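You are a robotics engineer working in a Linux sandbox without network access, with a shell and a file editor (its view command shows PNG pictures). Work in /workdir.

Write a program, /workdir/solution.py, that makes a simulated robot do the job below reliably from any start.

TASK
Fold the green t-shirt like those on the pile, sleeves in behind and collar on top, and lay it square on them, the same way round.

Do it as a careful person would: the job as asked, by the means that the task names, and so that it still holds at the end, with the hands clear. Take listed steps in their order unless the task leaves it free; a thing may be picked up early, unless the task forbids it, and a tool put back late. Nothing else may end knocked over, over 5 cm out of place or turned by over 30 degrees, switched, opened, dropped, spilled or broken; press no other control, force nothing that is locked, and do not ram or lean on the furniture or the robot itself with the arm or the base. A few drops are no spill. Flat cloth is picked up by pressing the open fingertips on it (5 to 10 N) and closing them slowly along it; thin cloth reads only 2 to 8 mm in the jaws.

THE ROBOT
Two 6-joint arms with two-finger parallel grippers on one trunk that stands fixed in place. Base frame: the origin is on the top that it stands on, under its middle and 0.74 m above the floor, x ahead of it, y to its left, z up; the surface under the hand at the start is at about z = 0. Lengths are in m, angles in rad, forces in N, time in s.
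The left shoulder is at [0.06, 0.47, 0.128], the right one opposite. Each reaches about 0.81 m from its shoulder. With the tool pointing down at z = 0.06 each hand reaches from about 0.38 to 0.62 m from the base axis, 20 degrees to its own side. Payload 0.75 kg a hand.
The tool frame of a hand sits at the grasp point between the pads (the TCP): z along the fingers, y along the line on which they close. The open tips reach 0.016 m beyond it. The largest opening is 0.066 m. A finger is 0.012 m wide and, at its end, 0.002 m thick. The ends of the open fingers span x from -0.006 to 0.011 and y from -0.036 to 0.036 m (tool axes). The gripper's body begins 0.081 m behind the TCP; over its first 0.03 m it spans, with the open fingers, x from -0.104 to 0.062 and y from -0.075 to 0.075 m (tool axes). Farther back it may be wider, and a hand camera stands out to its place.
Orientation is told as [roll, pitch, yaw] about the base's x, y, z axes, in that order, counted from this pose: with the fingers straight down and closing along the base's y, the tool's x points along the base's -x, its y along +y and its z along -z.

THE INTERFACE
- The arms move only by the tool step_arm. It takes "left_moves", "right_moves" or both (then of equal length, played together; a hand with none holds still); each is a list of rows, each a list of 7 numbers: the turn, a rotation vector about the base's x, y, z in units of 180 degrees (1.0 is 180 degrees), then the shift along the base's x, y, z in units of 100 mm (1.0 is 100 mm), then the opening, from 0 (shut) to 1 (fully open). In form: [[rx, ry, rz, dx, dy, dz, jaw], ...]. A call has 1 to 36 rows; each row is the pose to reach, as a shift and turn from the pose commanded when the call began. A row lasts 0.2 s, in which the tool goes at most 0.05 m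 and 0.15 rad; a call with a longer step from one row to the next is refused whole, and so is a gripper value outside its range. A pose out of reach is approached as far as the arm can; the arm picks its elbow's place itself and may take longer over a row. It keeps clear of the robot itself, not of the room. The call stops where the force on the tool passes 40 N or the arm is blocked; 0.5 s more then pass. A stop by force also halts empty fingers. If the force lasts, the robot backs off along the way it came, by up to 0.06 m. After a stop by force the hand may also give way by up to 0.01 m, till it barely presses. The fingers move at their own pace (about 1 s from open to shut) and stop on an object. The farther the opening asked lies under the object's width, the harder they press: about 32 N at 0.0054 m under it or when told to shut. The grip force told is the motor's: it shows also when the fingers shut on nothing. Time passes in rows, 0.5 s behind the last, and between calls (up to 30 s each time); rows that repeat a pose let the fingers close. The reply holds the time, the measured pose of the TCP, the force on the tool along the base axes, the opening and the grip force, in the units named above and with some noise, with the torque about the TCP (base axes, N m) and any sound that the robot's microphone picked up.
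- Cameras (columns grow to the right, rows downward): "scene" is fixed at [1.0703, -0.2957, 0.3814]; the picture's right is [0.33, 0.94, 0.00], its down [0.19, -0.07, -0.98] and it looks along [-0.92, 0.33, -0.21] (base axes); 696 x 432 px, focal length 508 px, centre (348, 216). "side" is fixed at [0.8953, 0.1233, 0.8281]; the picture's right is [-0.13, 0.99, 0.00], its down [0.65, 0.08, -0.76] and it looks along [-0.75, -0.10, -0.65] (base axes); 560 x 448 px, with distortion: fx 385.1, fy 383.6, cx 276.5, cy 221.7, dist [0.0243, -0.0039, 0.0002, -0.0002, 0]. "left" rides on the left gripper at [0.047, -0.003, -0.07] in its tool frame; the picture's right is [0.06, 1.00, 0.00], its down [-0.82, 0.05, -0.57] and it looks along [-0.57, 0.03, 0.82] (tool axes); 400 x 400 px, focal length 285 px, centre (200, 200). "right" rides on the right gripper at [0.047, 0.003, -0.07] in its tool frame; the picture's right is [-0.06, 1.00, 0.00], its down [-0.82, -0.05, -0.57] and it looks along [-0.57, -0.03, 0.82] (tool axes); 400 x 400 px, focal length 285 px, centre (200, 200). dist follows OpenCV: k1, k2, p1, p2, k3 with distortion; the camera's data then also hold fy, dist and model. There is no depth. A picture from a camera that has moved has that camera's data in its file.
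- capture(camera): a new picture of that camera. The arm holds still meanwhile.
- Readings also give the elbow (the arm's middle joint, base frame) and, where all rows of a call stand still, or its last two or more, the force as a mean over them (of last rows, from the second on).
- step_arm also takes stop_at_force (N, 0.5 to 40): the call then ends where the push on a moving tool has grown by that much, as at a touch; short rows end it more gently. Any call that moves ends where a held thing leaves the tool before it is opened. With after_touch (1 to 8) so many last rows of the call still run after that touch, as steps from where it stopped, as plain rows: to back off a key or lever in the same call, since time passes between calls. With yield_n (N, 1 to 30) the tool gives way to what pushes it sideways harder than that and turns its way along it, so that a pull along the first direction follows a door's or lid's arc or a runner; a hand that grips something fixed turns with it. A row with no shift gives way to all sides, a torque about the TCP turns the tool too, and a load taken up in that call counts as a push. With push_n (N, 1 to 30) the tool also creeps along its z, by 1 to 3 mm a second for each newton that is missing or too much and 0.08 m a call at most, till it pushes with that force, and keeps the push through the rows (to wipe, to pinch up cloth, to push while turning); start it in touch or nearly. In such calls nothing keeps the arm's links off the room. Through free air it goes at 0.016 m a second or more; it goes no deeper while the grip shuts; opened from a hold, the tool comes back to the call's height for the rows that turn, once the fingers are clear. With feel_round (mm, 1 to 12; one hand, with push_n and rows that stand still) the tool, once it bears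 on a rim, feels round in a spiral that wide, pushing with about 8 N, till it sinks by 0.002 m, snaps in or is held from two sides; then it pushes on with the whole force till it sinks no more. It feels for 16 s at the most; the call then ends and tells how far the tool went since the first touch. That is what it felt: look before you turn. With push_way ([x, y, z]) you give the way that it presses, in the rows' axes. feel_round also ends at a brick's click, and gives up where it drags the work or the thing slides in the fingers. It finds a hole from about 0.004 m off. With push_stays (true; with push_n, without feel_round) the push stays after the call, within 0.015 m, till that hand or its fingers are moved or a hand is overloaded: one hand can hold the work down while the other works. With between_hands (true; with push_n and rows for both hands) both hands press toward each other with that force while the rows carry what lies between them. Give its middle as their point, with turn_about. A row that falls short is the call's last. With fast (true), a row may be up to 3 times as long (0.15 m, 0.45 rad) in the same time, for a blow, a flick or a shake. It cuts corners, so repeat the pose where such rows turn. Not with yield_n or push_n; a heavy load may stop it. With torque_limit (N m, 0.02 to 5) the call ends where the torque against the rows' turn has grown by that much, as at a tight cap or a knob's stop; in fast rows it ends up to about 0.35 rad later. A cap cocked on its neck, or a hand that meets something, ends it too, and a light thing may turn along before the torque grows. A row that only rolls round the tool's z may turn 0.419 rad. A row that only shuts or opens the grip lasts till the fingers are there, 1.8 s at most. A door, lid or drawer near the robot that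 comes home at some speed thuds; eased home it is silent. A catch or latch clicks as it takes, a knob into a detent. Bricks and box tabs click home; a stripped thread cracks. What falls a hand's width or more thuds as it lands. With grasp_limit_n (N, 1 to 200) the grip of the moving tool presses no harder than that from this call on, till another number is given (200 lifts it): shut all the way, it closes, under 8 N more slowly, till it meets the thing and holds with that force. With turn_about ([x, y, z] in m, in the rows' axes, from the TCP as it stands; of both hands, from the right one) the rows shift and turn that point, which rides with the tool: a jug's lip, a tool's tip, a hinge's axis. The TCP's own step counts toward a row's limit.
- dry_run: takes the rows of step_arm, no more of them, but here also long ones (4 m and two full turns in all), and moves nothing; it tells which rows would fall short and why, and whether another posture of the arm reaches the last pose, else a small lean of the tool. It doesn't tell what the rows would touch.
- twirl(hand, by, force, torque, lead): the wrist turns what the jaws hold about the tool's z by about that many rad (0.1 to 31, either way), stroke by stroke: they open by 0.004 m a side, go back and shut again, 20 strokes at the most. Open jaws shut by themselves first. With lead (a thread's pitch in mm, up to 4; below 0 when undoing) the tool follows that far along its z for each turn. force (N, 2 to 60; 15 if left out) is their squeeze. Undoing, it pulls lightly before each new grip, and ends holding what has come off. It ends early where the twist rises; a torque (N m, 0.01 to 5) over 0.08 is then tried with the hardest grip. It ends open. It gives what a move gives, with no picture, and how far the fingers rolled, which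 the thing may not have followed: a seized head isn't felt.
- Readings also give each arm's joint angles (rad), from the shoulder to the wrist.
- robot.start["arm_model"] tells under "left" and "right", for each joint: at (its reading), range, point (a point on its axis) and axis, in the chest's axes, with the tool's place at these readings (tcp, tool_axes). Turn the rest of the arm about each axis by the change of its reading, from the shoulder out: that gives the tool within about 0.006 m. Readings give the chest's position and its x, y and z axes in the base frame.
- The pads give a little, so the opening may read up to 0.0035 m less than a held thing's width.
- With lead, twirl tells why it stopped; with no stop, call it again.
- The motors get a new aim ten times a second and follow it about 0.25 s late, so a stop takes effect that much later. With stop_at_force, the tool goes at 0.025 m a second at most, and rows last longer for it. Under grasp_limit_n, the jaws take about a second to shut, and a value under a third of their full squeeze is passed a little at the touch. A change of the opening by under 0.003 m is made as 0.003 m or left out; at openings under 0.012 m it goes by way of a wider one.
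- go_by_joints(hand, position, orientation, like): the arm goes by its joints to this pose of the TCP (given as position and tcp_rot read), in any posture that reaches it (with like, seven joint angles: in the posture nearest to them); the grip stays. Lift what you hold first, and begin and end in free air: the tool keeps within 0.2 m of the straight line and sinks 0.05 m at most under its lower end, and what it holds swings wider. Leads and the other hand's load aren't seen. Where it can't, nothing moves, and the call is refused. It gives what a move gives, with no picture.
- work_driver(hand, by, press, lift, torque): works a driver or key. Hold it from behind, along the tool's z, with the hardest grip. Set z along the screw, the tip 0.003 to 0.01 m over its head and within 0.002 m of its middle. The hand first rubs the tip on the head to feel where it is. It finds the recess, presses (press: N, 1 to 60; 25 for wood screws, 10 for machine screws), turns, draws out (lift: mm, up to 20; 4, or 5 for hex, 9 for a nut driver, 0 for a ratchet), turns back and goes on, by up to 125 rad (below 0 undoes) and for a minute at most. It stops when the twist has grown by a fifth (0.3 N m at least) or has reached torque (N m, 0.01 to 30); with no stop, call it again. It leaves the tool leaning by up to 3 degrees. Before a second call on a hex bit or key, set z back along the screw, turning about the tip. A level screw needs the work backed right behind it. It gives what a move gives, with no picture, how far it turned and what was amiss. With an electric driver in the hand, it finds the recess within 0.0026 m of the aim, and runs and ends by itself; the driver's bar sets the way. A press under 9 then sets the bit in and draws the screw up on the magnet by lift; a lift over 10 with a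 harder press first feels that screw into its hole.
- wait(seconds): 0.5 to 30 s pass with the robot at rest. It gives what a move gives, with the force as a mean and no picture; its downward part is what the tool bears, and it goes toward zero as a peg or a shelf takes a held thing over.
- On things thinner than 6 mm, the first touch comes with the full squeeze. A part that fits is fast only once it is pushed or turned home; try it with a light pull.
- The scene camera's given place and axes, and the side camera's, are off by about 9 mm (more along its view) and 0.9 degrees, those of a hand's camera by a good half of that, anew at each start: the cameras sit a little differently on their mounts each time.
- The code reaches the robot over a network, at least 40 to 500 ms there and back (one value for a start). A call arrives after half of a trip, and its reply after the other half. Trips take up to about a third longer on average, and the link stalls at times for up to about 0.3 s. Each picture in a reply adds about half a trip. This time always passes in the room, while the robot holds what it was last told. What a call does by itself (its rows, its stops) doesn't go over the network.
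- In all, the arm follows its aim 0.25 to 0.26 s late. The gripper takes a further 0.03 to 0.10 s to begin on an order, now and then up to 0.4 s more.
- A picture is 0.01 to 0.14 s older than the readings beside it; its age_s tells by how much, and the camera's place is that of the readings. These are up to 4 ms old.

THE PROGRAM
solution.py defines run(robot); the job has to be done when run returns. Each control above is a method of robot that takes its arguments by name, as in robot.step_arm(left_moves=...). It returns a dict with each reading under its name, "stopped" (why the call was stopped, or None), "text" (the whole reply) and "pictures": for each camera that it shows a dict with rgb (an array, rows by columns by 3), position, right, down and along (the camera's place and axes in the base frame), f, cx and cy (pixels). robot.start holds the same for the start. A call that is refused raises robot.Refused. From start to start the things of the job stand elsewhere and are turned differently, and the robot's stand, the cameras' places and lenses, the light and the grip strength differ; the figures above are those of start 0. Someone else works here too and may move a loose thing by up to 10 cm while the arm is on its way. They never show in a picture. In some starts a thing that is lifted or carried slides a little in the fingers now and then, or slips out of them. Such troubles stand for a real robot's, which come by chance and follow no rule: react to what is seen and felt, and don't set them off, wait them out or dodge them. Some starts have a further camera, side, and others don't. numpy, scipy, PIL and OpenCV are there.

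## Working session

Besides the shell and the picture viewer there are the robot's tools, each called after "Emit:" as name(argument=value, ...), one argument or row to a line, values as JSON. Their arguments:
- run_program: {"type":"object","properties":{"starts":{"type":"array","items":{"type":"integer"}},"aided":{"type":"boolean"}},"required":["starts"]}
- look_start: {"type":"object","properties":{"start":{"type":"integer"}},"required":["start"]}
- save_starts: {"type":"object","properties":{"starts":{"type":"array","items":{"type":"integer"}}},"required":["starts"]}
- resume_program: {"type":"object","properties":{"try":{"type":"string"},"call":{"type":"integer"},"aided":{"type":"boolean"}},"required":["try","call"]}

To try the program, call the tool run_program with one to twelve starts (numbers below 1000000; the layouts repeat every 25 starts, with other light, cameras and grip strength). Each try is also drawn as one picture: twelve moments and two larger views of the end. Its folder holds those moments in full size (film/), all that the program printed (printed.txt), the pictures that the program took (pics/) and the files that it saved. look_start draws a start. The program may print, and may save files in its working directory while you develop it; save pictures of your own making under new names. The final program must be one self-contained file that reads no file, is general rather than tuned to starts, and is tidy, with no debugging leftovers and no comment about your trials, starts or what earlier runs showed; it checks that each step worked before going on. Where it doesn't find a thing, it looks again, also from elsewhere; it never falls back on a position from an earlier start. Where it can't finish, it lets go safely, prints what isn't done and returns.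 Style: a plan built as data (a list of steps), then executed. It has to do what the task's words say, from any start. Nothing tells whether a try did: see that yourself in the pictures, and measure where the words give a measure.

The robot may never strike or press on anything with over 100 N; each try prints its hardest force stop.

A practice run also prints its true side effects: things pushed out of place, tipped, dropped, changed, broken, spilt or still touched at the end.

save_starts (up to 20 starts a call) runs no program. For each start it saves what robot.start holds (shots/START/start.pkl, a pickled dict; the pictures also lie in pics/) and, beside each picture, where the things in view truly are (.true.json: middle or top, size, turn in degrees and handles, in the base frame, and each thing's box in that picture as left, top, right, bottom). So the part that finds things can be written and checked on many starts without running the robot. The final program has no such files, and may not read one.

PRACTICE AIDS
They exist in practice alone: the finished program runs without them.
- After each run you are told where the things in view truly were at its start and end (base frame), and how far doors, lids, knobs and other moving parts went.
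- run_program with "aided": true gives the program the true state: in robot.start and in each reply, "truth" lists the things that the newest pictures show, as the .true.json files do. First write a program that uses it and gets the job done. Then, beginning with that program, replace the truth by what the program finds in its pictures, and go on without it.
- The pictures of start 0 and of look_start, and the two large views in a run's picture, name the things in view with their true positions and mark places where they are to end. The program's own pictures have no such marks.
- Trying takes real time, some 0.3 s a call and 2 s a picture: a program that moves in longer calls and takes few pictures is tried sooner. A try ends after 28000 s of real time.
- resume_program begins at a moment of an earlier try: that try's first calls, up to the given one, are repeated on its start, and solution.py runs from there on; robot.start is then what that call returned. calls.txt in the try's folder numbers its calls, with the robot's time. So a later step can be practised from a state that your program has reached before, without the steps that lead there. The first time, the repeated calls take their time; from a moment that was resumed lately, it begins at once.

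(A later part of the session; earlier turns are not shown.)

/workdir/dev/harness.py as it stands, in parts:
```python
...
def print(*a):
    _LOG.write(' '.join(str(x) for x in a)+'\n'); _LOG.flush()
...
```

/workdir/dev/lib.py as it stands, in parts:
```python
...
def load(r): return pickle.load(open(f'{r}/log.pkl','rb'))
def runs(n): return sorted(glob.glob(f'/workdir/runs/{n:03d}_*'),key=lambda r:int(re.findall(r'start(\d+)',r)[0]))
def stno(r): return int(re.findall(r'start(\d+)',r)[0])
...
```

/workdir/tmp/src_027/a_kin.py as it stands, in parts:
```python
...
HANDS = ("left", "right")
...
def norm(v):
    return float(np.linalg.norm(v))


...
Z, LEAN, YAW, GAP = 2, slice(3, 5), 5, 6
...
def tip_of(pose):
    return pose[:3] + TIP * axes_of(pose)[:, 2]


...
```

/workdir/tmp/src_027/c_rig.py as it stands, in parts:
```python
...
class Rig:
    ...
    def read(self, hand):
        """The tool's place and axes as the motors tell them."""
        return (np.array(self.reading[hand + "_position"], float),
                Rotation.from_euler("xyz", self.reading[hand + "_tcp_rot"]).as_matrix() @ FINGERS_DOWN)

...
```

View /workdir/tmp/a.jpg

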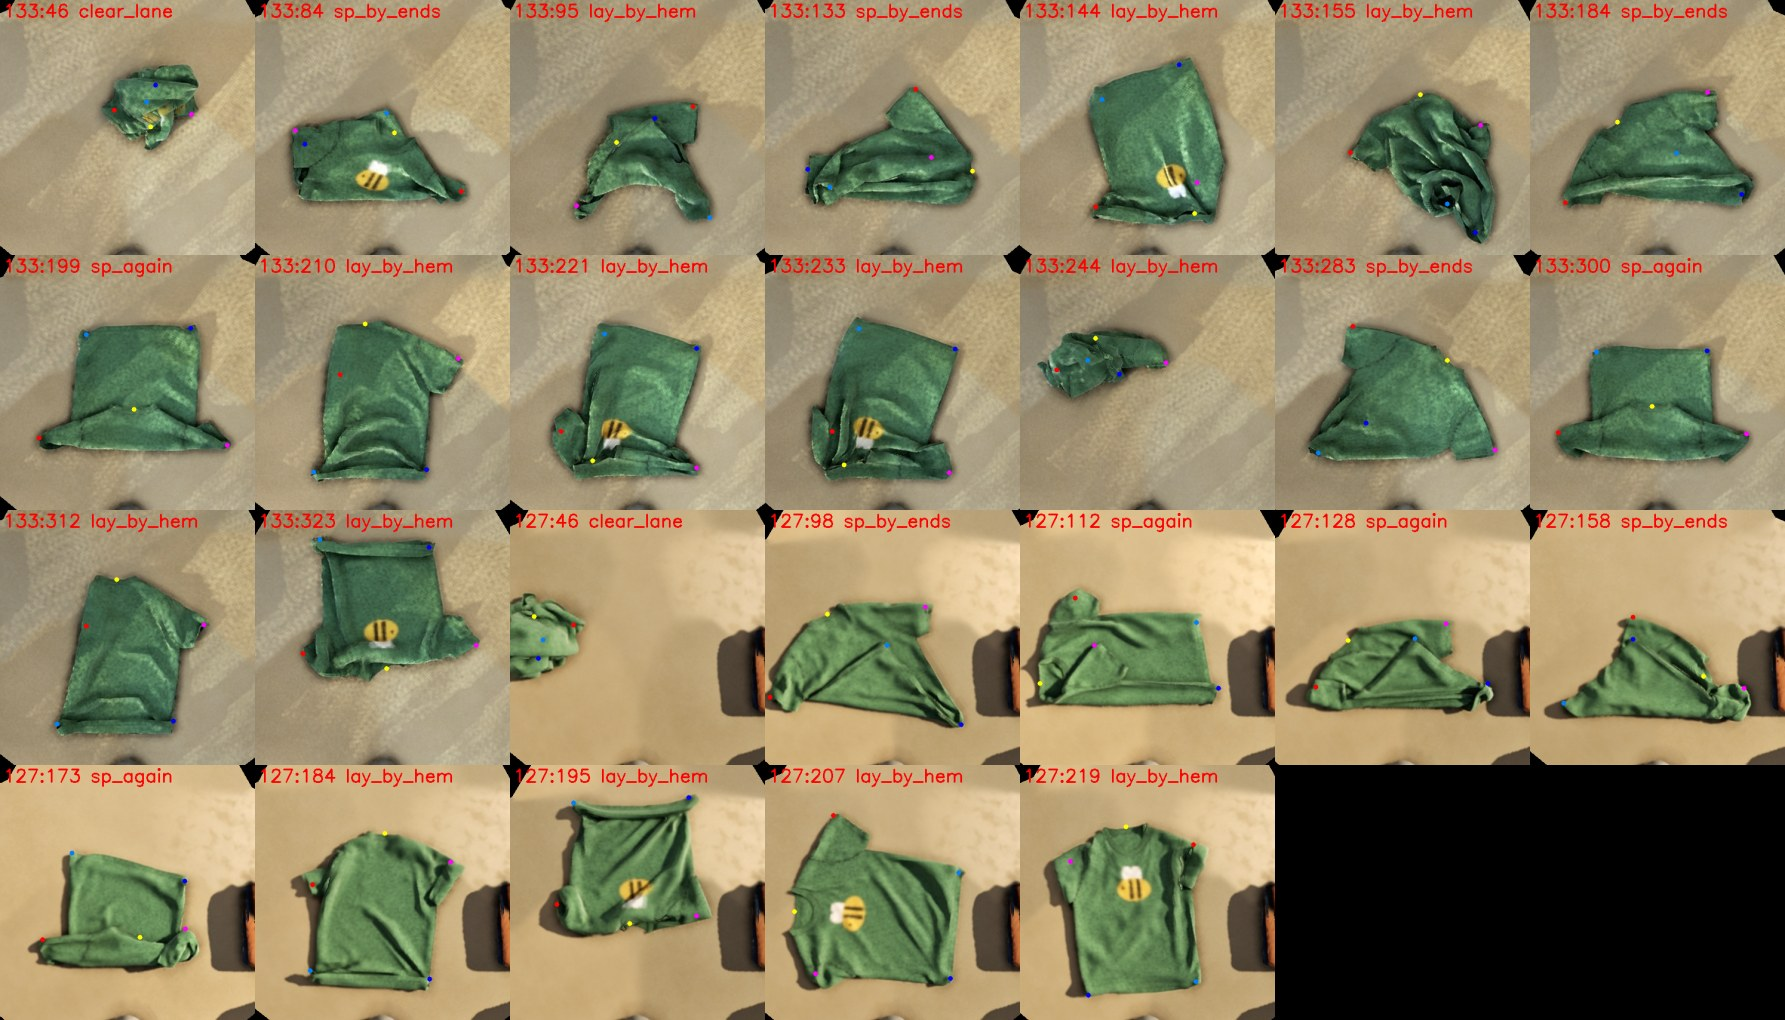

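```bash
cd /workdir && cat dev/t30.py; python dev/t30.py 27 | cut -c1-200
```

```text
import sys,re,glob,numpy as np,ast
r=int(sys.argv[1])
for d in sorted(glob.glob(f'runs/{r:03d}_start*')):
    print('==',d)
    stop=''
    L=open(d+'/log.txt').read().split('\n')
    for i,l in enumerate(L):
        if 'passed its limit' in l: stop='STOP'
        if l.startswith('PUSH'): print('  ',l,stop); stop=''
        if l.startswith('>> stack') or l.startswith('>> return'): print('  ',l)
        if l.startswith('SEEN'):
            s=ast.literal_eval(L[i+1].split('SLABS')[1].strip())
            seen=np.array([float(x) for x in re.findall(r'\[(.*?)\]',l)[0].split()])
            if len(s)==2:
                s.sort(key=lambda x:x[0][2])
                a,b=[np.array(x[0][:2]) for x in s]; A=np.array([[np.cos(seen[2]),np.sin(seen[2])],[-np.sin(seen[2]),np.cos(seen[2])]])
                print('       seen',seen,'low',a,s[0][1],'top-low(u,v) mm',(A@(b-a)*1000).round(),'dyaw',None if s[0][1] is None else round(s[1][1]-s[0][1],1),'seen-top',(A@(seen[:2]-b)*1000).round())
== runs/027_start126
       seen [ 0.308  0.485 -3.093] low [0.309 0.48 ] 89.0 top-low(u,v) mm [ 2. -3.] dyaw 2.0 seen-top [-1. -2.]
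   PUSH left lean 0.28 [0.302 0.619] [0.324 0.134] 
       seen [ 0.335  0.041 -3.051] low [0.329 0.037] 94.0 top-low(u,v) mm [-3.  0.] dyaw 0.0 seen-top [-3. -4.]
   >> stack
   >> return_pile
       seen [ 0.339  0.042 -3.033] low [0.329 0.037] 94.0 top-low(u,v) mm [-3. -1.] dyaw 0.0 seen-top [-7. -3.]
   PUSH right lean 0.28 [ 0.353 -0.091] [0.327 0.149] 
       seen [ 0.324  0.244 -3.042] low [0.313 0.238] 92.0 top-low(u,v) mm [-4. -1.] dyaw 1.0 seen-top [-7. -4.]
   PUSH left lean 0.28 [0.335 0.111] [0.308 0.386] 
       seen [ 0.309  0.486 -3.064] low [0.3   0.478] 91.0 top-low(u,v) mm [-3. -2.] dyaw 0.0 seen-top [-6. -6.]
== runs/027_start127
       seen [ 0.283 -0.382  0.074] low [ 0.291 -0.38 ] -91.0 top-low(u,v) mm [ 2. -3.] dyaw 2.0 seen-top [-10.   2.]
   PUSH right lean 0.27 [ 0.286 -0.516] [ 0.28  -0.058] 
       seen [ 0.316  0.036 -0.143] low [0.321 0.022] -99.0 top-low(u,v) mm [-0.  9.] dyaw 0.0 seen-top [-7.  4.]
   >> stack
       seen [0.33  0.015 0.093] low [0.327 0.016] -93.0 top-low(u,v) mm [10. -2.] dyaw 7.0 seen-top [-7.  1.]
   PUSH left lean 0.28 [0.177 0.   ] [0.272 0.009] 
       seen [0.398 0.017 0.215] low [0.396 0.023] -86.0 top-low(u,v) mm [ 6. -7.] dyaw 7.0 seen-top [-5.  1.]
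   PUSH left lean 0.28 [0.406 0.156] [0.439 0.057] 
       seen [ 0.401 -0.037  0.07 ] low [ 0.399 -0.039] -94.0 top-low(u,v) mm [ 8. -2.] dyaw 7.0 seen-top [-6.  3.]
   PUSH left lean 0.28 [0.391 0.096] [ 0.401 -0.038] 
       seen [ 0.407 -0.133  0.131] low [ 0.407 -0.131] -89.0 top-low(u,v) mm [ 5. -6.] dyaw 6.0 seen-top [-6.  4.]
   PUSH right lean 0.04 [0.389 0.005] [ 0.424 -0.263] 
       seen [ 0.436 -0.364  0.183] low [ 0.437 -0.361] -86.0 top-low(u,v) mm [ 5. -6.] dyaw 6.0 seen-top [-7.  3.]
   PUSH right lean 0.20 [ 0.591 -0.347] [ 0.423 -0.384] 
       seen [ 0.291 -0.381  0.096] low [ 0.314 -0.375] -86.0 top-low(u,v) mm [-14.  -6.] dyaw 0.0 seen-top [-10.   2.]
== runs/027_start129
== runs/027_start130
       seen [ 0.413  0.483 -3.075] low [0.409 0.48 ] 89.0 top-low(u,v) mm [ 2. -3.] dyaw 2.0 seen-top [-6.  0.]
   PUSH left lean 0.28 [0.404 0.616] [0.422 0.352] 
       seen [ 0.431  0.255 -3.014] low [0.422 0.254] 96.0 top-low(u,v) mm [-2. -1.] dyaw 0.0 seen-top [-7.  1.]
   PUSH left lean 0.12 [0.586 0.282] [0.447 0.269] 
       seen [ 0.327  0.242 -2.972] low [0.317 0.24 ] 97.0 top-low(u,v) mm [-2. -3.] dyaw 1.0 seen-top [-8.  2.]
   PUSH left lean 0.27 [0.318 0.377] [0.357 0.152] 
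       seen [ 0.339  0.058 -3.147] low [0.332 0.063] 89.0 top-low(u,v) mm [-0.  4.] dyaw 1.0 seen-top [-7.  1.]
   >> stack
       seen [ 0.337  0.074 -3.138] low [0.329 0.075] 91.0 top-low(u,v) mm [-0. -1.] dyaw 1.0 seen-top [-8.  2.]
   PUSH left lean -0.04 [ 0.311 -0.068] [0.314 0.19 ] 
       seen [ 0.381  0.269 -3.593] low [0.378 0.267] 64.0 top-low(u,v) mm [ 5. -3.] dyaw 0.0 seen-top [-7.  0.]
   PUSH left lean 0.24 [0.351 0.135] [0.459 0.383] 
       seen [ 0.421  0.48  -3.074] low [0.413 0.481] 92.0 top-low(u,v) mm [-1.  1.] dyaw 1.0 seen-top [-7.  0.]
       seen [ 0.421  0.479 -3.074] low [0.413 0.481] 92.0 top-low(u,v) mm [-1.  1.] dyaw 1.0 seen-top [-7.  1.]
   PUSH left lean 0.28 [0.404 0.613] [0.424 0.347] 
       seen [ 0.453  0.254 -2.893] low [0.446 0.253] 103.0 top-low(u,v) mm [-1. -1.] dyaw 1.0 seen-top [-6.  1.]
   PUSH left lean 0.04 [0.608 0.293] [0.432 0.248] 
       seen [ 0.324  0.225 -2.823] low [0.366 0.235] 105.0 top-low(u,v) mm [52. -5.] dyaw 2.0 seen-top [-9.  1.]
   PUSH left lean 0.25 [0.315 0.363] [0.387 0.147] 
       seen [ 0.336  0.058 -3.251] low [0.378 0.061] 84.0 top-low(u,v) mm [52.  6.] dyaw -1.0 seen-top [-10.   2.]
   >> stack
       seen [ 0.335  0.058 -3.225] low [0.378 0.061] 84.0 top-low(u,v) mm [52.  4.] dyaw -1.0 seen-top [-9.  2.]
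   PUSH right lean 0.28 [ 0.317 -0.074] [0.329 0.101] 
       seen [ 0.352  0.186 -3.353] low [0.394 0.184] 76.0 top-low(u,v) mm [51.  6.] dyaw 1.0 seen-top [-9.  1.]
   PUSH left lean 0.28 [0.317 0.057] [0.366 0.288] 
       seen [ 0.409  0.377 -3.507] low [0.451 0.36 ] 64.0 top-low(u,v) mm [53. -1.] dyaw 3.0 seen-top [-8.  0.]
   PUSH left lean 0.27 [0.396 0.239] [0.461 0.374] 
       seen [ 0.431  0.474 -3.181] low [0.474 0.476] 82.0 top-low(u,v) mm [49.  4.] dyaw 3.0 seen-top [-6. -0.]
== runs/027_start131
       seen [0.555 0.411 2.429] low [0.558 0.404] 44.0 top-low(u,v) mm [ 1. -3.] dyaw 2.0 seen-top [ 6. -0.]
   PUSH left lean -0.04 [0.648 0.518] [0.469 0.312] 
       seen [0.408 0.231 2.498] low [0.405 0.229] 50.0 top-low(u,v) mm [-2. -4.] dyaw 2.0 seen-top [1. 1.]
   PUSH left lean 0.24 [0.464 0.357] [0.31  0.137] 
       seen [0.324 0.035 3.074] low [0.329 0.035] 84.0 top-low(u,v) mm [6. 1.] dyaw 0.0 seen-top [-1. -1.]
   >> stack
       seen [0.324 0.045 3.083] low [0.332 0.04 ] 85.0 top-low(u,v) mm [ 8. -3.] dyaw 0.0 seen-top [ 0. -2.]
   PUSH right lean 0.24 [ 0.278 -0.087] [0.292 0.145] STOP
       seen [0.325 0.045 3.062] low [0.332 0.04 ] 85.0 top-low(u,v) mm [ 8. -2.] dyaw 0.0 seen-top [-1. -2.]
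   PUSH right lean 0.24 [ 0.276 -0.086] [0.296 0.147] STOP
       seen [0.324 0.045 3.093] low [0.332 0.04 ] 85.0 top-low(u,v) mm [ 8. -3.] dyaw 0.0 seen-top [ 0. -2.]
   PUSH right lean 0.24 [ 0.28  -0.087] [0.291 0.145] STOP
       seen [0.324 0.045 3.098] low [0.332 0.04 ] 85.0 top-low(u,v) mm [ 8. -3.] dyaw 0.0 seen-top [ 0. -2.]
   PUSH right lean 0.24 [ 0.281 -0.087] [0.291 0.145] STOP
       seen [0.325 0.044 3.05 ] low [0.332 0.04 ] 85.0 top-low(u,v) mm [ 8. -2.] dyaw 0.0 seen-top [-1. -1.]
   PUSH right lean 0.24 [ 0.275 -0.085] [0.298 0.147] STOP
       seen [0.324 0.045 3.073] low [0.332 0.04 ] 85.0 top-low(u,v) mm [ 8. -2.] dyaw 0.0 seen-top [ 0. -2.]
   PUSH right lean 0.24 [ 0.277 -0.086] [0.294 0.145] STOP
       seen [0.325 0.045 3.069] low [0.332 0.041] 85.0 top-low(u,v) mm [ 8. -2.] dyaw 0.0 seen-top [-1. -1.]
   PUSH right lean 0.24 [ 0.278 -0.086] [0.296 0.148] STOP
       seen [0.325 0.046 3.074] low [0.332 0.041] 85.0 top-low(u,v) mm [ 8. -2.] dyaw 0.0 seen-top [-1. -2.]
   PUSH right lean 0.24 [ 0.278 -0.085] [0.295 0.148] STOP
       seen [0.325 0.046 3.105] low [0.332 0.041] 85.0 top-low(u,v) mm [ 8. -3.] dyaw 0.0 seen-top [-1. -2.]
   PUSH right lean 0.24 [ 0.283 -0.086] [0.292 0.146] STOP
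       seen [0.325 0.046 3.083] low [0.332 0.041] 85.0 top-low(u,v) mm [ 8. -3.] dyaw 0.0 seen-top [-1. -2.]
   PUSH right lean 0.24 [ 0.28  -0.085] [0.295 0.148] STOP
       seen [0.325 0.046 3.088] low [0.332 0.041] 85.0 top-low(u,v) mm [ 8. -3.] dyaw 0.0 seen-top [-1. -2.]
   PUSH right lean 0.24 [ 0.28  -0.086] [0.293 0.146] 
       seen [0.373 0.215 2.543] low [0.372 0.208] 56.0 top-low(u,v) mm [ 2. -6.] dyaw 0.0 seen-top [ 1. -0.]
   PUSH left lean 0.27 [0.288 0.111] [0.466 0.357] 
       seen [0.544 0.419 2.274] low [0.554 0.418] 39.0 top-low(u,v) mm [4. 6.] dyaw 0.0 seen-top [3. 1.]
       seen [0.543 0.42  2.292] low [0.554 0.418] 39.0 top-low(u,v) mm [4. 6.] dyaw 0.0 seen-top [5. 1.]
== runs/027_start132
       seen [ 0.336 -0.437  0.046] low [ 0.341 -0.43 ] -91.0 top-low(u,v) mm [ 2. -3.] dyaw 2.0 seen-top [-7. -4.]
   PUSH right lean 0.28 [ 0.342 -0.571] [ 0.32  -0.064] 
       seen [0.324 0.032 0.062] low [0.33  0.034] -87.0 top-low(u,v) mm [-3.  0.] dyaw 0.0 seen-top [-3. -2.]
   >> stack
       seen [0.327 0.034 0.062] low [0.33  0.032] -89.0 top-low(u,v) mm [0. 4.] dyaw 2.0 seen-top [-3. -2.]
   PUSH left lean 0.28 [0.173 0.032] [0.308 0.044] 
       seen [0.42  0.039 0.081] low [0.427 0.039] -88.0 top-low(u,v) mm [-3.  3.] dyaw 2.0 seen-top [-4. -3.]
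   PUSH left lean 0.28 [0.436 0.174] [0.446 0.108] 
       seen [0.418 0.015 0.   ] low [0.425 0.017] -92.0 top-low(u,v) mm [-2.  0.] dyaw 1.0 seen-top [-5. -2.]
   PUSH left lean 0.28 [0.418 0.149] [ 0.418 -0.058] 
       seen [ 0.423 -0.151 -0.07 ] low [ 0.43  -0.149] -93.0 top-low(u,v) mm [-2.  2.] dyaw 0.0 seen-top [-5. -4.]
   PUSH right lean -0.04 [ 0.426 -0.009] [ 0.41  -0.333] 
       seen [ 0.426 -0.431  0.055] low [ 0.437 -0.428] -87.0 top-low(u,v) mm [-5.  1.] dyaw 0.0 seen-top [-6. -4.]
   PUSH right lean 0.28 [ 0.58  -0.422] [ 0.454 -0.428] 
       seen [ 0.322 -0.438  0.054] low [ 0.334 -0.435] -87.0 top-low(u,v) mm [-5.  1.] dyaw 0.0 seen-top [-7. -4.]
       seen [ 0.321 -0.437  0.08 ] low [ 0.334 -0.435] -87.0 top-low(u,v) mm [-5.  1.] dyaw 0.0 seen-top [-8. -2.]
   PUSH right lean 0.28 [ 0.328 -0.571] [ 0.307 -0.064] 
       seen [0.33  0.031 0.   ] low [0.335 0.029] -92.0 top-low(u,v) mm [-2.  4.] dyaw 0.0 seen-top [-3. -2.]
   >> stack
       seen [ 0.329  0.032 -0.035] low [0.335 0.029] -92.0 top-low(u,v) mm [-2.  4.] dyaw 0.0 seen-top [-4. -1.]
   PUSH left lean 0.28 [0.334 0.166] [ 0.323 -0.155] 
       seen [ 0.324 -0.25  -0.087] low [ 0.331 -0.251] -95.0 top-low(u,v) mm [-1.  3.] dyaw 0.0 seen-top [-6. -3.]
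   PUSH right lean 0.28 [ 0.325 -0.116] [ 0.305 -0.339] 
       seen [ 0.32  -0.439  0.018] low [ 0.331 -0.437] -90.0 top-low(u,v) mm [-3.  2.] dyaw 1.0 seen-top [-8. -4.]
== runs/027_start133
== runs/027_start135
       seen [ 0.311  0.483 -3.113] low [0.309 0.48 ] 89.0 top-low(u,v) mm [ 2. -3.] dyaw 2.0 seen-top [-4.  0.]
   PUSH left lean 0.28 [0.307 0.617] [0.323 0.134] 
       seen [ 0.339  0.038 -3.051] low [0.331 0.036] 95.0 top-low(u,v) mm [-3. -1.] dyaw 0.0 seen-top [-5. -1.]
   >> stack
       seen [ 0.338  0.037 -3.059] low [0.331 0.036] 95.0 top-low(u,v) mm [-3. -2.] dyaw 0.0 seen-top [-4.  1.]
   PUSH right lean 0.28 [ 0.349 -0.096] [0.329 0.144] 
       seen [ 0.329  0.242 -3.138] low [0.323 0.242] 91.0 top-low(u,v) mm [-2. -1.] dyaw 0.0 seen-top [-4.  1.]
   PUSH left lean 0.28 [0.334 0.108] [0.331 0.381] 
       seen [ 0.321  0.477 -3.091] low [0.314 0.48 ] 92.0 top-low(u,v) mm [-2.  2.] dyaw 0.0 seen-top [-5.  1.]
== runs/027_start138
       seen [ 0.545 -0.425  0.79 ] low [ 0.545 -0.416] -46.0 top-low(u,v) mm [ 2. -4.] dyaw 2.0 seen-top [-8. -3.]
   PUSH right lean 0.04 [ 0.633 -0.535] [ 0.44  -0.336] 
       seen [ 0.404 -0.238  0.535] low [ 0.407 -0.238] -60.0 top-low(u,v) mm [3. 3.] dyaw 0.0 seen-top [-5. -1.]
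   PUSH right lean 0.26 [ 0.456 -0.363] [ 0.311 -0.085] 
       seen [0.319 0.015 0.166] low [0.314 0.015] -81.0 top-low(u,v) mm [6. 1.] dyaw 0.0 seen-top [-1. -2.]
   >> stack
   >> return_pile
       seen [0.314 0.012 0.175] low [0.314 0.015] -81.0 top-low(u,v) mm [7. 3.] dyaw 1.0 seen-top [-7. -6.]
   PUSH left lean 0.27 [0.274 0.141] [ 0.328 -0.127] 
       seen [ 0.387 -0.209  0.413] low [ 0.391 -0.198] -66.0 top-low(u,v) mm [ 3. -1.] dyaw 0.0 seen-top [-11.  -7.]
   PUSH right lean 0.26 [ 0.317 -0.093] [ 0.455 -0.371] 
       seen [ 0.538 -0.431  0.717] low [ 0.547 -0.42 ] -48.0 top-low(u,v) mm [-0.  4.] dyaw 0.0 seen-top [-14.  -7.]
== runs/027_start141
       seen [ 0.288 -0.381 -0.003] low [ 0.291 -0.38 ] -91.0 top-low(u,v) mm [ 2. -3.] dyaw 2.0 seen-top [-5.  2.]
   PUSH right lean 0.28 [ 0.284 -0.515] [ 0.299 -0.062] 
       seen [ 0.322  0.03  -0.1  ] low [0.327 0.022] -96.0 top-low(u,v) mm [1. 7.] dyaw 0.0 seen-top [-7.  0.]
   >> stack
   >> return_pile
       seen [ 0.319  0.029 -0.117] low [0.327 0.022] -96.0 top-low(u,v) mm [1. 7.] dyaw 0.0 seen-top [-10.  -1.]
   PUSH left lean 0.28 [0.328 0.163] [ 0.298 -0.157] 
       seen [ 0.314 -0.252 -0.019] low [ 0.323 -0.249] -90.0 top-low(u,v) mm [0. 0.] dyaw 0.0 seen-top [-9. -3.]
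   PUSH right lean 0.28 [ 0.319 -0.118] [ 0.316 -0.273] 
       seen [ 0.307 -0.377 -0.109] low [ 0.315 -0.38 ] -95.0 top-low(u,v) mm [1. 4.] dyaw 0.0 seen-top [-9. -2.]
== runs/027_start142
       seen [ 0.421  0.479 -3.139] low [0.409 0.48 ] 89.0 top-low(u,v) mm [ 2. -3.] dyaw 2.0 seen-top [-14.   4.]
   PUSH left lean 0.25 [0.437 0.613] [0.404 0.23 ] 
       seen [ 0.345  0.152 -3.52 ] low [0.338 0.156] 67.0 top-low(u,v) mm [5. 2.] dyaw 1.0 seen-top [-13.  -1.]
   PUSH left lean 0.26 [0.357 0.291] [0.283 0.134] 
       seen [ 0.324  0.04  -3.092] low [0.313 0.043] 92.0 top-low(u,v) mm [0. 0.] dyaw 0.0 seen-top [-11.   4.]
   >> stack
   >> return_pile
       seen [ 0.332  0.037 -3.101] low [0.313 0.043] 92.0 top-low(u,v) mm [0. 0.] dyaw 0.0 seen-top [-19.   7.]
   PUSH right lean 0.27 [ 0.321 -0.097] [0.313 0.147] 
       seen [ 0.356  0.232 -3.387] low [0.34  0.242] 74.0 top-low(u,v) mm [3. 2.] dyaw 1.0 seen-top [-21.   4.]
   PUSH left lean 0.28 [0.324 0.102] [0.381 0.33 ] 
       seen [ 0.407  0.428 -3.37 ] low [0.389 0.437] 73.0 top-low(u,v) mm [2. 0.] dyaw 2.0 seen-top [-22.   4.]
   PUSH left lean 0.28 [0.399 0.292] [0.427 0.382] 
       seen [ 0.417  0.488 -3.261] low [0.397 0.501] 80.0 top-low(u,v) mm [1. 5.] dyaw 2.0 seen-top [-23.   5.]
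== runs/027_start144
       seen [ 0.292 -0.383  0.032] low [ 0.291 -0.38 ] -91.0 top-low(u,v) mm [ 2. -3.] dyaw 2.0 seen-top [-1.  0.]
   PUSH right lean 0.28 [ 0.291 -0.517] [ 0.297 -0.062] 
       seen [ 0.322  0.027 -0.122] low [0.32  0.019] -97.0 top-low(u,v) mm [0. 8.] dyaw 0.0 seen-top [1. 0.]
   >> stack
   >> return_pile
       seen [ 0.313  0.03  -0.13 ] low [0.32  0.019] -97.0 top-low(u,v) mm [ 1. 10.] dyaw 0.0 seen-top [-9. -0.]
   PUSH left lean 0.28 [0.323 0.164] [ 0.289 -0.155] 
       seen [ 0.304 -0.257 -0.015] low [ 0.315 -0.252] -90.0 top-low(u,v) mm [ 0. -1.] dyaw -1.0 seen-top [-11.  -4.]
   PUSH right lean 0.28 [ 0.304 -0.123] [ 0.3   -0.281] 
       seen [ 0.303 -0.387 -0.035] low [ 0.314 -0.385] -92.0 top-low(u,v) mm [-0.  2.] dyaw 0.0 seen-top [-11.  -4.]
```

```bash
cd /workdir && grep -n "stopped in row" runs/027_start131/log.txt | head -2; awk '/>> shove/{c++} c==3' runs/027_start131/log.txt | head -40 | cut -c1-260
```

```text
396:      TEXT ['stopped in row 3 (right hand): the force on the tool passed its limit at 40 N (the readings are from after the stop); the commanded pose is now the me']
419:      TEXT ['stopped in row 3 (right hand): the force on the tool passed its limit at 40 N (the readings are from after the stop); the commanded pose is now the me']
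>> shove right [0.538 0.843]
  #207 [3430s t=437.9] rows=15 {'fast': True} | l [0.3319, 0.4346, 0.2879] F[0.0, 0.0, 0.7] gap 0.0661
       off(mm) l [-5. -0.  8.] aim [0.33  0.44  0.28  0.    0.    0.    0.066]
  #208 [3433s t=440.3] rows=9 {'fast': True} | r [0.2751, -0.0827, 0.0592] F[0.6, 0.8, 1.4] gap 0.0658
       off(mm) r [-3. -4.  3.] aim [ 0.278 -0.087  0.055  0.016  0.28   1.512  0.066]
  #209 [3434s t=441.5] rows=3 {} | r [0.2777, -0.0808, 0.0244] F[-2.0, -5.8, 15.9] gap 0.0661
       off(mm) r [-1. -1.  3.] aim [ 0.278 -0.087  0.02   0.016  0.28   1.512  0.066]
  #210 [3435s t=442.5] rows=18 {} | r [0.2803, -0.0772, 0.0244] F[1.7, 1.5, 4.3] gap 0.0658
      TEXT ['stopped in row 3 (right hand): the force on the tool passed its limit at 40 N (the readings are from after the stop); the commanded pose is now the me']
      ENDED 3
       off(mm) r [ -12. -229.   -6.] aim [0.292 0.145 0.029 0.194 0.303 1.002 0.066]
  #211 [3436s t=444.1] rows=5 {} | r [0.2559, -0.1039, 0.1808] F[-0.6, 0.9, -3.5] gap 0.0658
       off(mm) r [ -1.  -0. -11.] aim [ 0.261 -0.113  0.19   0.019  0.267  1.498  0.066]
PUSH right lean 0.24 [ 0.278 -0.087] [0.292 0.145]
  #212 [3439s t=447.5] rows=14 {'fast': True} | l [0.3919, 0.1917, 0.4511] F[-1.6, 2.1, -3.7] gap 0.0661
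       off(mm) l [-1.  1.  0.] aim [ 0.392  0.2    0.448  0.731 -0.325 -3.56   0.066]
>> see_pile False 2.573157068672252
  #214 [3442s t=449.5] rows=6 {'fast': True} | r [0.3364, -0.4253, 0.2835] F[-1.7, -0.3, -2.3] gap 0.0658
       off(mm) r [2. 2. 5.] aim [ 0.33  -0.44   0.28   0.     0.     0.     0.066]
  #215 [3443s t=450.7] rows=3 {'fast': True} | l [0.3194, 0.0397, 0.449] F[-3.0, 5.1, -5.5] gap 0.0661
       off(mm) l [-2. -1. -2.] aim [ 0.323  0.049  0.448  0.595 -0.535 -3.875  0.066]
SEEN [0.325 0.045 3.062] area 0.0363
   SLABS [([0.324, 0.043, 0.031], 85.0), ([0.332, 0.04, 0.01], 85.0)]
```

```bash
cd /workdir && cat > dev/t39.py <<'E'
exec(open('/workdir/dev/lib.py').read())
import ast
for r in map(int,sys.argv[1:]):
  for d in runs(r):
    R={e['n']:e for e in load(d)['rec']}; L=open(d+'/log.txt').read().split('\n'); ns=[]; off=None; txt=None
    for i,l in enumerate(L):
        if l.startswith('>> shove'): ns=[]
        m=re.match(r'  #(\d+)',l)
        if m: ns.append(int(m[1]))
        if l.startswith('PUSH'):
            h=l.split()[1]; a,b=R[ns[-3]],R[ns[-2]]
            txt=f"{stno(d)} {l} | tip z {tip_of(a['where'][h])[2]*1000:.0f} Fz {a[h+'_force'][2]} -> {tip_of(b['where'][h])[2]*1000:.0f} F {b[h+'_force']} lean err {((b['where'][h]-b['aim'][h])[LEAN]).round(2)} {'STOP' if b['stopped'] else ''}"
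        if l.startswith('SEEN'):
            s=sorted(ast.literal_eval(L[i+1].split('SLABS')[1].strip()),key=lambda x:x[0][2])
            if len(s)==2:
                o=np.array(s[1][0][:2])-s[0][0][:2]
                if txt and off is not None: print(txt,'shear %.0f'%(1000*norm(o-off)))
                off=o; txt=None
E
python dev/t39.py 27 | cut -c1-200
```

```text
126 PUSH left lean 0.28 [0.302 0.619] [0.324 0.134] | tip z 9 Fz 1.6 -> 13 F [-1.8, 2.9, 0.0] lean err [-0.01  0.02]  shear 6
126 PUSH right lean 0.28 [ 0.353 -0.091] [0.327 0.149] | tip z 7 Fz 1.2 -> 5 F [-3.2, -6.0, 0.3] lean err [-0.   -0.02]  shear 1
126 PUSH left lean 0.28 [0.335 0.111] [0.308 0.386] | tip z 7 Fz 1.3 -> 16 F [1.3, -6.1, 10.2] lean err [-0.   -0.01]  shear 1
127 PUSH right lean 0.27 [ 0.286 -0.516] [ 0.28  -0.058] | tip z 10 Fz 2.3 -> 9 F [-1.8, -5.6, 0.8] lean err [-0.   -0.02]  shear 12
127 PUSH left lean 0.28 [0.177 0.   ] [0.272 0.009] | tip z 5 Fz 0.8 -> 9 F [-2.1, 4.4, 0.4] lean err [-0.01  0.01]  shear 6
127 PUSH left lean 0.28 [0.406 0.156] [0.439 0.057] | tip z 9 Fz 1.2 -> 10 F [-3.6, 3.5, 0.2] lean err [-0.01  0.01]  shear 5
127 PUSH left lean 0.28 [0.391 0.096] [ 0.401 -0.038] | tip z 7 Fz 2.1 -> 9 F [-4.5, 6.4, 0.5] lean err [-0.    0.01]  shear 4
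127 PUSH right lean 0.04 [0.389 0.005] [ 0.424 -0.263] | tip z 8 Fz 0.7 -> 12 F [3.5, 4.8, 0.1] lean err [-0.02 -0.01]  shear 0
127 PUSH right lean 0.20 [ 0.591 -0.347] [ 0.423 -0.384] | tip z -2 Fz 3.2 -> 17 F [6.4, 1.6, 0.6] lean err [-0.   -0.01]  shear 19
130 PUSH left lean 0.28 [0.404 0.616] [0.422 0.352] | tip z 9 Fz 1.8 -> 13 F [-3.3, 0.5, 0.8] lean err [-0.01  0.  ]  shear 4
130 PUSH left lean 0.12 [0.586 0.282] [0.447 0.269] | tip z 6 Fz 0.8 -> 7 F [6.7, -2.2, -0.6] lean err [-0.02  0.02]  shear 2
130 PUSH left lean 0.27 [0.318 0.377] [0.357 0.152] | tip z 12 Fz 1.6 -> 13 F [-3.3, 3.2, 1.5] lean err [-0.01  0.01]  shear 7
130 PUSH left lean -0.04 [ 0.311 -0.068] [0.314 0.19 ] | tip z 8 Fz 1.5 -> 10 F [2.0, -3.9, -1.3] lean err [-0.01  0.02]  shear 5
130 PUSH left lean 0.24 [0.351 0.135] [0.459 0.383] | tip z 10 Fz 1.2 -> 7 F [4.0, -1.5, -0.9] lean err [-0.01  0.01]  shear 7
130 PUSH left lean 0.28 [0.404 0.613] [0.424 0.347] | tip z 9 Fz 1.3 -> 14 F [-2.5, 2.2, 0.2] lean err [-0.01  0.01]  shear 2
130 PUSH left lean 0.04 [0.608 0.293] [0.432 0.248] | tip z -4 Fz 2.6 -> 18 F [5.7, -0.1, 2.0] lean err [0. 0.]  shear 54
130 PUSH left lean 0.25 [0.315 0.363] [0.387 0.147] | tip z 13 Fz 2.9 -> 11 F [-2.6, 3.2, 0.5] lean err [-0.01  0.01]  shear 12
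130 PUSH right lean 0.28 [ 0.317 -0.074] [0.329 0.101] | tip z 6 Fz 1.7 -> 8 F [-2.9, -8.0, -0.3] lean err [-0.   -0.01]  shear 5
130 PUSH left lean 0.28 [0.317 0.057] [0.366 0.288] | tip z 7 Fz 1.9 -> 10 F [2.0, -3.3, -1.0] lean err [-0.02  0.01]  shear 15
130 PUSH left lean 0.27 [0.396 0.239] [0.461 0.374] | tip z 10 Fz 1.7 -> 13 F [-3.8, -1.1, 3.6] lean err [0.01 0.  ]  shear 22
131 PUSH left lean -0.04 [0.648 0.518] [0.469 0.312] | tip z 3 Fz 3.0 -> 7 F [5.3, -0.8, -1.4] lean err [-0.03  0.02]  shear 3
131 PUSH left lean 0.24 [0.464 0.357] [0.31  0.137] | tip z 13 Fz 1.8 -> 14 F [-2.3, 3.8, 1.8] lean err [-0.01  0.01]  shear 10
131 PUSH right lean 0.24 [ 0.278 -0.087] [0.292 0.145] | tip z 8 Fz 15.9 -> 8 F [1.7, 1.5, 4.3] lean err [-0.18 -0.04] STOP shear 0
131 PUSH right lean 0.24 [ 0.276 -0.086] [0.296 0.147] | tip z 9 Fz 1.0 -> 8 F [1.7, 1.7, 4.1] lean err [-0.22 -0.1 ] STOP shear 0
131 PUSH right lean 0.24 [ 0.28  -0.087] [0.291 0.145] | tip z 8 Fz 1.1 -> 9 F [1.7, 2.2, 3.9] lean err [-0.17 -0.03] STOP shear 0
131 PUSH right lean 0.24 [ 0.281 -0.087] [0.291 0.145] | tip z 9 Fz 1.9 -> 8 F [2.7, 3.0, 4.1] lean err [-0.18 -0.03] STOP shear 0
131 PUSH right lean 0.24 [ 0.275 -0.085] [0.298 0.147] | tip z 11 Fz 0.8 -> 8 F [1.0, 2.8, 3.9] lean err [-0.22 -0.09] STOP shear 0
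131 PUSH right lean 0.24 [ 0.277 -0.086] [0.294 0.145] | tip z 10 Fz 0.9 -> 8 F [2.5, 4.8, 2.4] lean err [-0.18 -0.04] STOP shear 0
131 PUSH right lean 0.24 [ 0.278 -0.086] [0.296 0.148] | tip z 10 Fz 1.9 -> 8 F [1.9, 1.7, 3.0] lean err [-0.22 -0.1 ] STOP shear 0
131 PUSH right lean 0.24 [ 0.278 -0.085] [0.295 0.148] | tip z 8 Fz 4.4 -> 9 F [1.5, 2.6, 5.1] lean err [-0.22 -0.1 ] STOP shear 0
131 PUSH right lean 0.24 [ 0.283 -0.086] [0.292 0.146] | tip z 10 Fz 1.8 -> 8 F [1.6, 1.1, 4.3] lean err [-0.18 -0.03] STOP shear 0
131 PUSH right lean 0.24 [ 0.28  -0.085] [0.295 0.148] | tip z 8 Fz 3.4 -> 9 F [3.1, 4.3, 3.8] lean err [-0.22 -0.1 ] STOP shear 0
131 PUSH right lean 0.24 [ 0.28  -0.086] [0.293 0.146] | tip z 10 Fz 2.2 -> 11 F [-5.6, -12.4, 5.4] lean err [-0.   -0.01]  shear 10
131 PUSH left lean 0.27 [0.288 0.111] [0.466 0.357] | tip z 8 Fz 2.0 -> 14 F [-4.6, -0.3, 1.9] lean err [-0.01  0.  ]  shear 11
132 PUSH right lean 0.28 [ 0.342 -0.571] [ 0.32  -0.064] | tip z 10 Fz 1.5 -> 11 F [-2.9, -4.7, 0.3] lean err [-0.   -0.02]  shear 6
132 PUSH left lean 0.28 [0.173 0.032] [0.308 0.044] | tip z 5 Fz 1.7 -> 9 F [-2.8, 4.0, 0.3] lean err [-0.01  0.02]  shear 3
132 PUSH left lean 0.28 [0.436 0.174] [0.446 0.108] | tip z 9 Fz 1.4 -> 10 F [-4.1, 3.7, 0.1] lean err [-0.02  0.  ]  shear 3
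132 PUSH left lean 0.28 [0.418 0.149] [ 0.418 -0.058] | tip z 10 Fz 0.9 -> 7 F [-5.9, 7.6, -0.2] lean err [-0.01  0.02]  shear 2
132 PUSH right lean -0.04 [ 0.426 -0.009] [ 0.41  -0.333] | tip z 7 Fz 1.1 -> 9 F [3.6, 3.3, -1.9] lean err [-0.02 -0.01]  shear 3
132 PUSH right lean 0.28 [ 0.58  -0.422] [ 0.454 -0.428] | tip z 11 Fz 2.0 -> 9 F [5.1, -0.1, -1.1] lean err [-0.02 -0.  ]  shear 0
132 PUSH right lean 0.28 [ 0.328 -0.571] [ 0.307 -0.064] | tip z 10 Fz 1.7 -> 11 F [-2.1, -2.9, 0.4] lean err [ 0.   -0.02]  shear 4
132 PUSH left lean 0.28 [0.334 0.166] [ 0.323 -0.155] | tip z 12 Fz 1.4 -> 7 F [-3.9, 8.4, 0.6] lean err [-0.01  0.04]  shear 1
132 PUSH right lean 0.28 [ 0.325 -0.116] [ 0.305 -0.339] | tip z 8 Fz 1.1 -> 14 F [2.5, 3.1, -0.9] lean err [-0.01 -0.  ]  shear 2
135 PUSH left lean 0.28 [0.307 0.617] [0.323 0.134] | tip z 11 Fz 1.7 -> 12 F [-2.5, 3.4, -0.2] lean err [-0.    0.02]  shear 5
135 PUSH right lean 0.28 [ 0.349 -0.096] [0.329 0.144] | tip z 5 Fz 5.5 -> 9 F [0.6, 0.6, 1.3] lean err [ 0.01 -0.01]  shear 1
135 PUSH left lean 0.28 [0.334 0.108] [0.331 0.381] | tip z 7 Fz 0.9 -> 11 F [2.4, -2.5, -1.3] lean err [-0.02  0.01]  shear 3
138 PUSH right lean 0.04 [ 0.633 -0.535] [ 0.44  -0.336] | tip z 7 Fz 0.5 -> 10 F [4.0, 0.8, -0.1] lean err [-0.03 -0.01]  shear 6
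138 PUSH right lean 0.26 [ 0.456 -0.363] [ 0.311 -0.085] | tip z 10 Fz 0.7 -> 12 F [-2.6, -3.5, 0.6] lean err [-0.01 -0.01]  shear 5
138 PUSH left lean 0.27 [0.274 0.141] [ 0.328 -0.127] | tip z 8 Fz 0.5 -> 5 F [-3.9, 8.3, -0.8] lean err [-0.01  0.02]  shear 5
138 PUSH right lean 0.26 [ 0.317 -0.093] [ 0.455 -0.371] | tip z 8 Fz 2.8 -> 10 F [-2.4, -0.9, 0.2] lean err [-0.02 -0.01]  shear 7
141 PUSH right lean 0.28 [ 0.284 -0.515] [ 0.299 -0.062] | tip z 11 Fz 1.8 -> 11 F [-3.0, -3.9, 0.5] lean err [-0.   -0.02]  shear 10
141 PUSH left lean 0.28 [0.328 0.163] [ 0.298 -0.157] | tip z 8 Fz 1.5 -> 4 F [-3.1, 7.1, 0.2] lean err [-0.01  0.03]  shear 7
141 PUSH right lean 0.28 [ 0.319 -0.118] [ 0.316 -0.273] | tip z 10 Fz 1.9 -> 10 F [2.7, 3.8, -0.5] lean err [-0.02 -0.02]  shear 4
142 PUSH left lean 0.25 [0.437 0.613] [0.404 0.23 ] | tip z 10 Fz 1.4 -> 13 F [-2.4, 2.7, 0.2] lean err [-0.    0.01]  shear 4
142 PUSH left lean 0.26 [0.357 0.291] [0.283 0.134] | tip z 9 Fz 2.9 -> 12 F [-1.3, 3.3, 0.9] lean err [-0.01  0.02]  shear 5
142 PUSH right lean 0.27 [ 0.321 -0.097] [0.313 0.147] | tip z 8 Fz 1.7 -> 6 F [-3.1, -8.2, 0.8] lean err [-0.01 -0.03]  shear 3
142 PUSH left lean 0.28 [0.324 0.102] [0.381 0.33 ] | tip z 7 Fz 2.0 -> 8 F [2.7, -2.7, -1.1] lean err [-0.02  0.01]  shear 1
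142 PUSH left lean 0.28 [0.399 0.292] [0.427 0.382] | tip z 9 Fz 1.6 -> 9 F [4.1, -2.2, -1.9] lean err [-0.02  0.  ]  shear 5
144 PUSH right lean 0.28 [ 0.291 -0.517] [ 0.297 -0.062] | tip z 10 Fz 1.7 -> 9 F [-2.4, -4.7, 0.6] lean err [-0.01 -0.02]  shear 11
144 PUSH left lean 0.28 [0.323 0.164] [ 0.289 -0.155] | tip z 9 Fz 2.2 -> 7 F [-2.8, 7.8, 1.6] lean err [-0.    0.02]  shear 11
144 PUSH right lean 0.28 [ 0.304 -0.123] [ 0.3   -0.281] | tip z 9 Fz 2.5 -> 13 F [2.2, 4.9, 1.0] lean err [-0.01 -0.01]  shear 3
```

```bash
cd /workdir && cat > dev/t40.py <<'E'
exec(open('/workdir/dev/lib.py').read())
for r in map(int,sys.argv[1:]):
  for d in runs(r):
    R=[e for e in load(d)['rec'] if 'push_n' in e['args']]
    for h in HANDS:
        T=np.array([np.r_[tip_of(e['where'][h]),e[h+'_finger_gap']] for e in R if h in e['aim']]).reshape(-1,4)
        print(stno(d),h[0],' '.join(f"{t[2]*1000:.0f}" for t in T))
E
python dev/t40.py 27; grep -n -B14 "PUSH left lean 0.04" runs/027_start130/log.txt | cut -c1-230;  grep -n -B14 "PUSH right lean 0.20" runs/027_start127/log.txt | cut -c1-230
```

```text
126 l 3 2 4 1 3 3 1 5 4 2 4 6
126 r 3 3 3 3 2 3 2 2 4 4 2 5
127 l 1 2 2 3 3 1 1 3 8 2 2 3 19 2 2
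127 r 1 1 0 1 -1 2 -0 0 2 -1 -1 3 5 40 43 44 -0
129 l 
129 r 
130 l -1 -2 1 -1 -1 4 -2 -0 38 2 -2 1 -0 -1 3
130 r -3 -4 -1 -3 -3 -3 -3 -3 -3 -3 -3 4 -1 -4 -0 -3 -3 1
131 l 5 7 3 4 4 9 7 49 45 45 8
131 r 11 11 7 7 13 40 3 8 10 8
132 l 4 5 4 8 47 2 2 2 1 2 4 4 5 4 6
132 r 5 6 2 7 8 42 33 43 4 3 2 2 6
133 l 5 2 6 5 6 2 2 2 1 3 7 3 5 2 2 4 3
133 r 4 1 2 1 1 3 2 1 2 1 3 1 2 1 1 1 3 6
135 l 8 6 9 5 12 10 9 6 9 10 13 49 49 49 7
135 r 5 8 4 5 6 8 6 4 5 4 7 50 10 7
138 l 6 6 3 4 6
138 r 7 11 5 8 9 47
141 l 4 4 3 1 1 3
141 r 7 5 4 3 6 9
142 l 6 4 3 3 4 4 3 5 3 9 9
142 r 9 3 5 5 6 3 3 4 2 3 9
144 l 2 4 3 2 4 5
144 r 3 4 3 3 -0 1 6 5 49 47
680-  #354 [4138s t=772.4] rows=9 {'fast': True} | l [0.4689, 0.2507, 0.4518] F[-3.2, 3.3, -4.8] gap 0.066
681-       off(mm) l [4. 1. 2.] aim [ 0.469  0.248  0.448  0.783 -0.166 -3.351  0.066]
682->> see_pile False -2.936443566711766
683-SEEN [ 0.453  0.254 -2.893] area 0.0359
684-   SLABS [([0.447, 0.254, 0.031], 104.0), ([0.446, 0.253, 0.01], 103.0)]
685->> shove left [-0.969 -0.246]
686-  #356 [4162s t=776.7] rows=16 {'fast': True} | l [0.6042, 0.2918, 0.0597] F[-7.6, 2.6, -0.5] gap 0.066
687-       off(mm) l [ 0. -0.  1.] aim [ 0.608  0.293  0.055 -0.039 -0.01   0.249  0.066]
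688-  #357 [4170s t=778.3] rows=4 {} | l [0.6008, 0.2927, 0.0165] F[7.2, -2.8, 2.6] gap 0.0658
689-       off(mm) l [-4.  1. -9.] aim [ 0.608  0.293  0.021 -0.039 -0.01   0.249  0.066]
690-  #358 [4188s t=781.6] rows=13 {} | l [0.4366, 0.2563, 0.0367] F[5.7, -0.1, 2.0] gap 0.066
691-       off(mm) l [7. 7. 4.] aim [ 0.432  0.248  0.029 -0.271 -0.069  0.249  0.066]
692-  #359 [4197s t=783.3] rows=5 {} | l [0.4651, 0.257, 0.1863] F[-1.4, 1.2, -1.9] gap 0.066
693-       off(mm) l [ 3. -1. -7.] aim [ 0.466  0.257  0.19  -0.271 -0.069  0.249  0.066]
694:PUSH left lean 0.04 [0.608 0.293] [0.432 0.248]
616-  #331 [4043s t=696.8] rows=8 {'fast': True} | r [0.4608, -0.3638, 0.4525] F[-0.3, 0.2, -3.0] gap 0.0654
617-       off(mm) r [ 6. -2. -1.] aim [ 0.455 -0.362  0.448  0.8   -0.     3.142  0.066]
618->> see_pile False 0.13096085722042577
619-SEEN [ 0.436 -0.364  0.183] area 0.0352
620-   SLABS [([0.443, -0.366, 0.031], -80.0), ([0.437, -0.361, 0.01], -86.0)]
621->> shove right [-0.998 -0.061]
622-  #333 [4046s t=700.6] rows=15 {'fast': True} | r [0.5907, -0.3466, 0.0637] F[-7.6, -2.4, -0.2] gap 0.0654
623-       off(mm) r [-2. -2.  6.] aim [ 0.591 -0.347  0.055 -0.187 -0.034  0.183  0.066]
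624-  #334 [4047s t=701.9] rows=3 {} | r [0.5893, -0.3467, 0.0161] F[8.9, 2.0, 3.2] gap 0.0654
625-       off(mm) r [-4. -2. -7.] aim [ 0.591 -0.347  0.021 -0.197 -0.036  0.183  0.066]
626-  #335 [4050s t=704.9] rows=12 {} | r [0.4293, -0.3833, 0.0337] F[6.4, 1.6, 0.6] gap 0.0657
627-       off(mm) r [2. 2. 3.] aim [ 0.423 -0.384  0.029 -0.279 -0.017  0.061  0.066]
628-  #336 [4052s t=706.9] rows=6 {} | r [0.4633, -0.3801, 0.1906] F[1.4, 0.1, -2.5] gap 0.0654
629-       off(mm) r [ 3.  2. -1.] aim [ 0.458 -0.382  0.19  -0.279 -0.017  0.061  0.066]
630:PUSH right lean 0.20 [ 0.591 -0.347] [ 0.423 -0.384]
```

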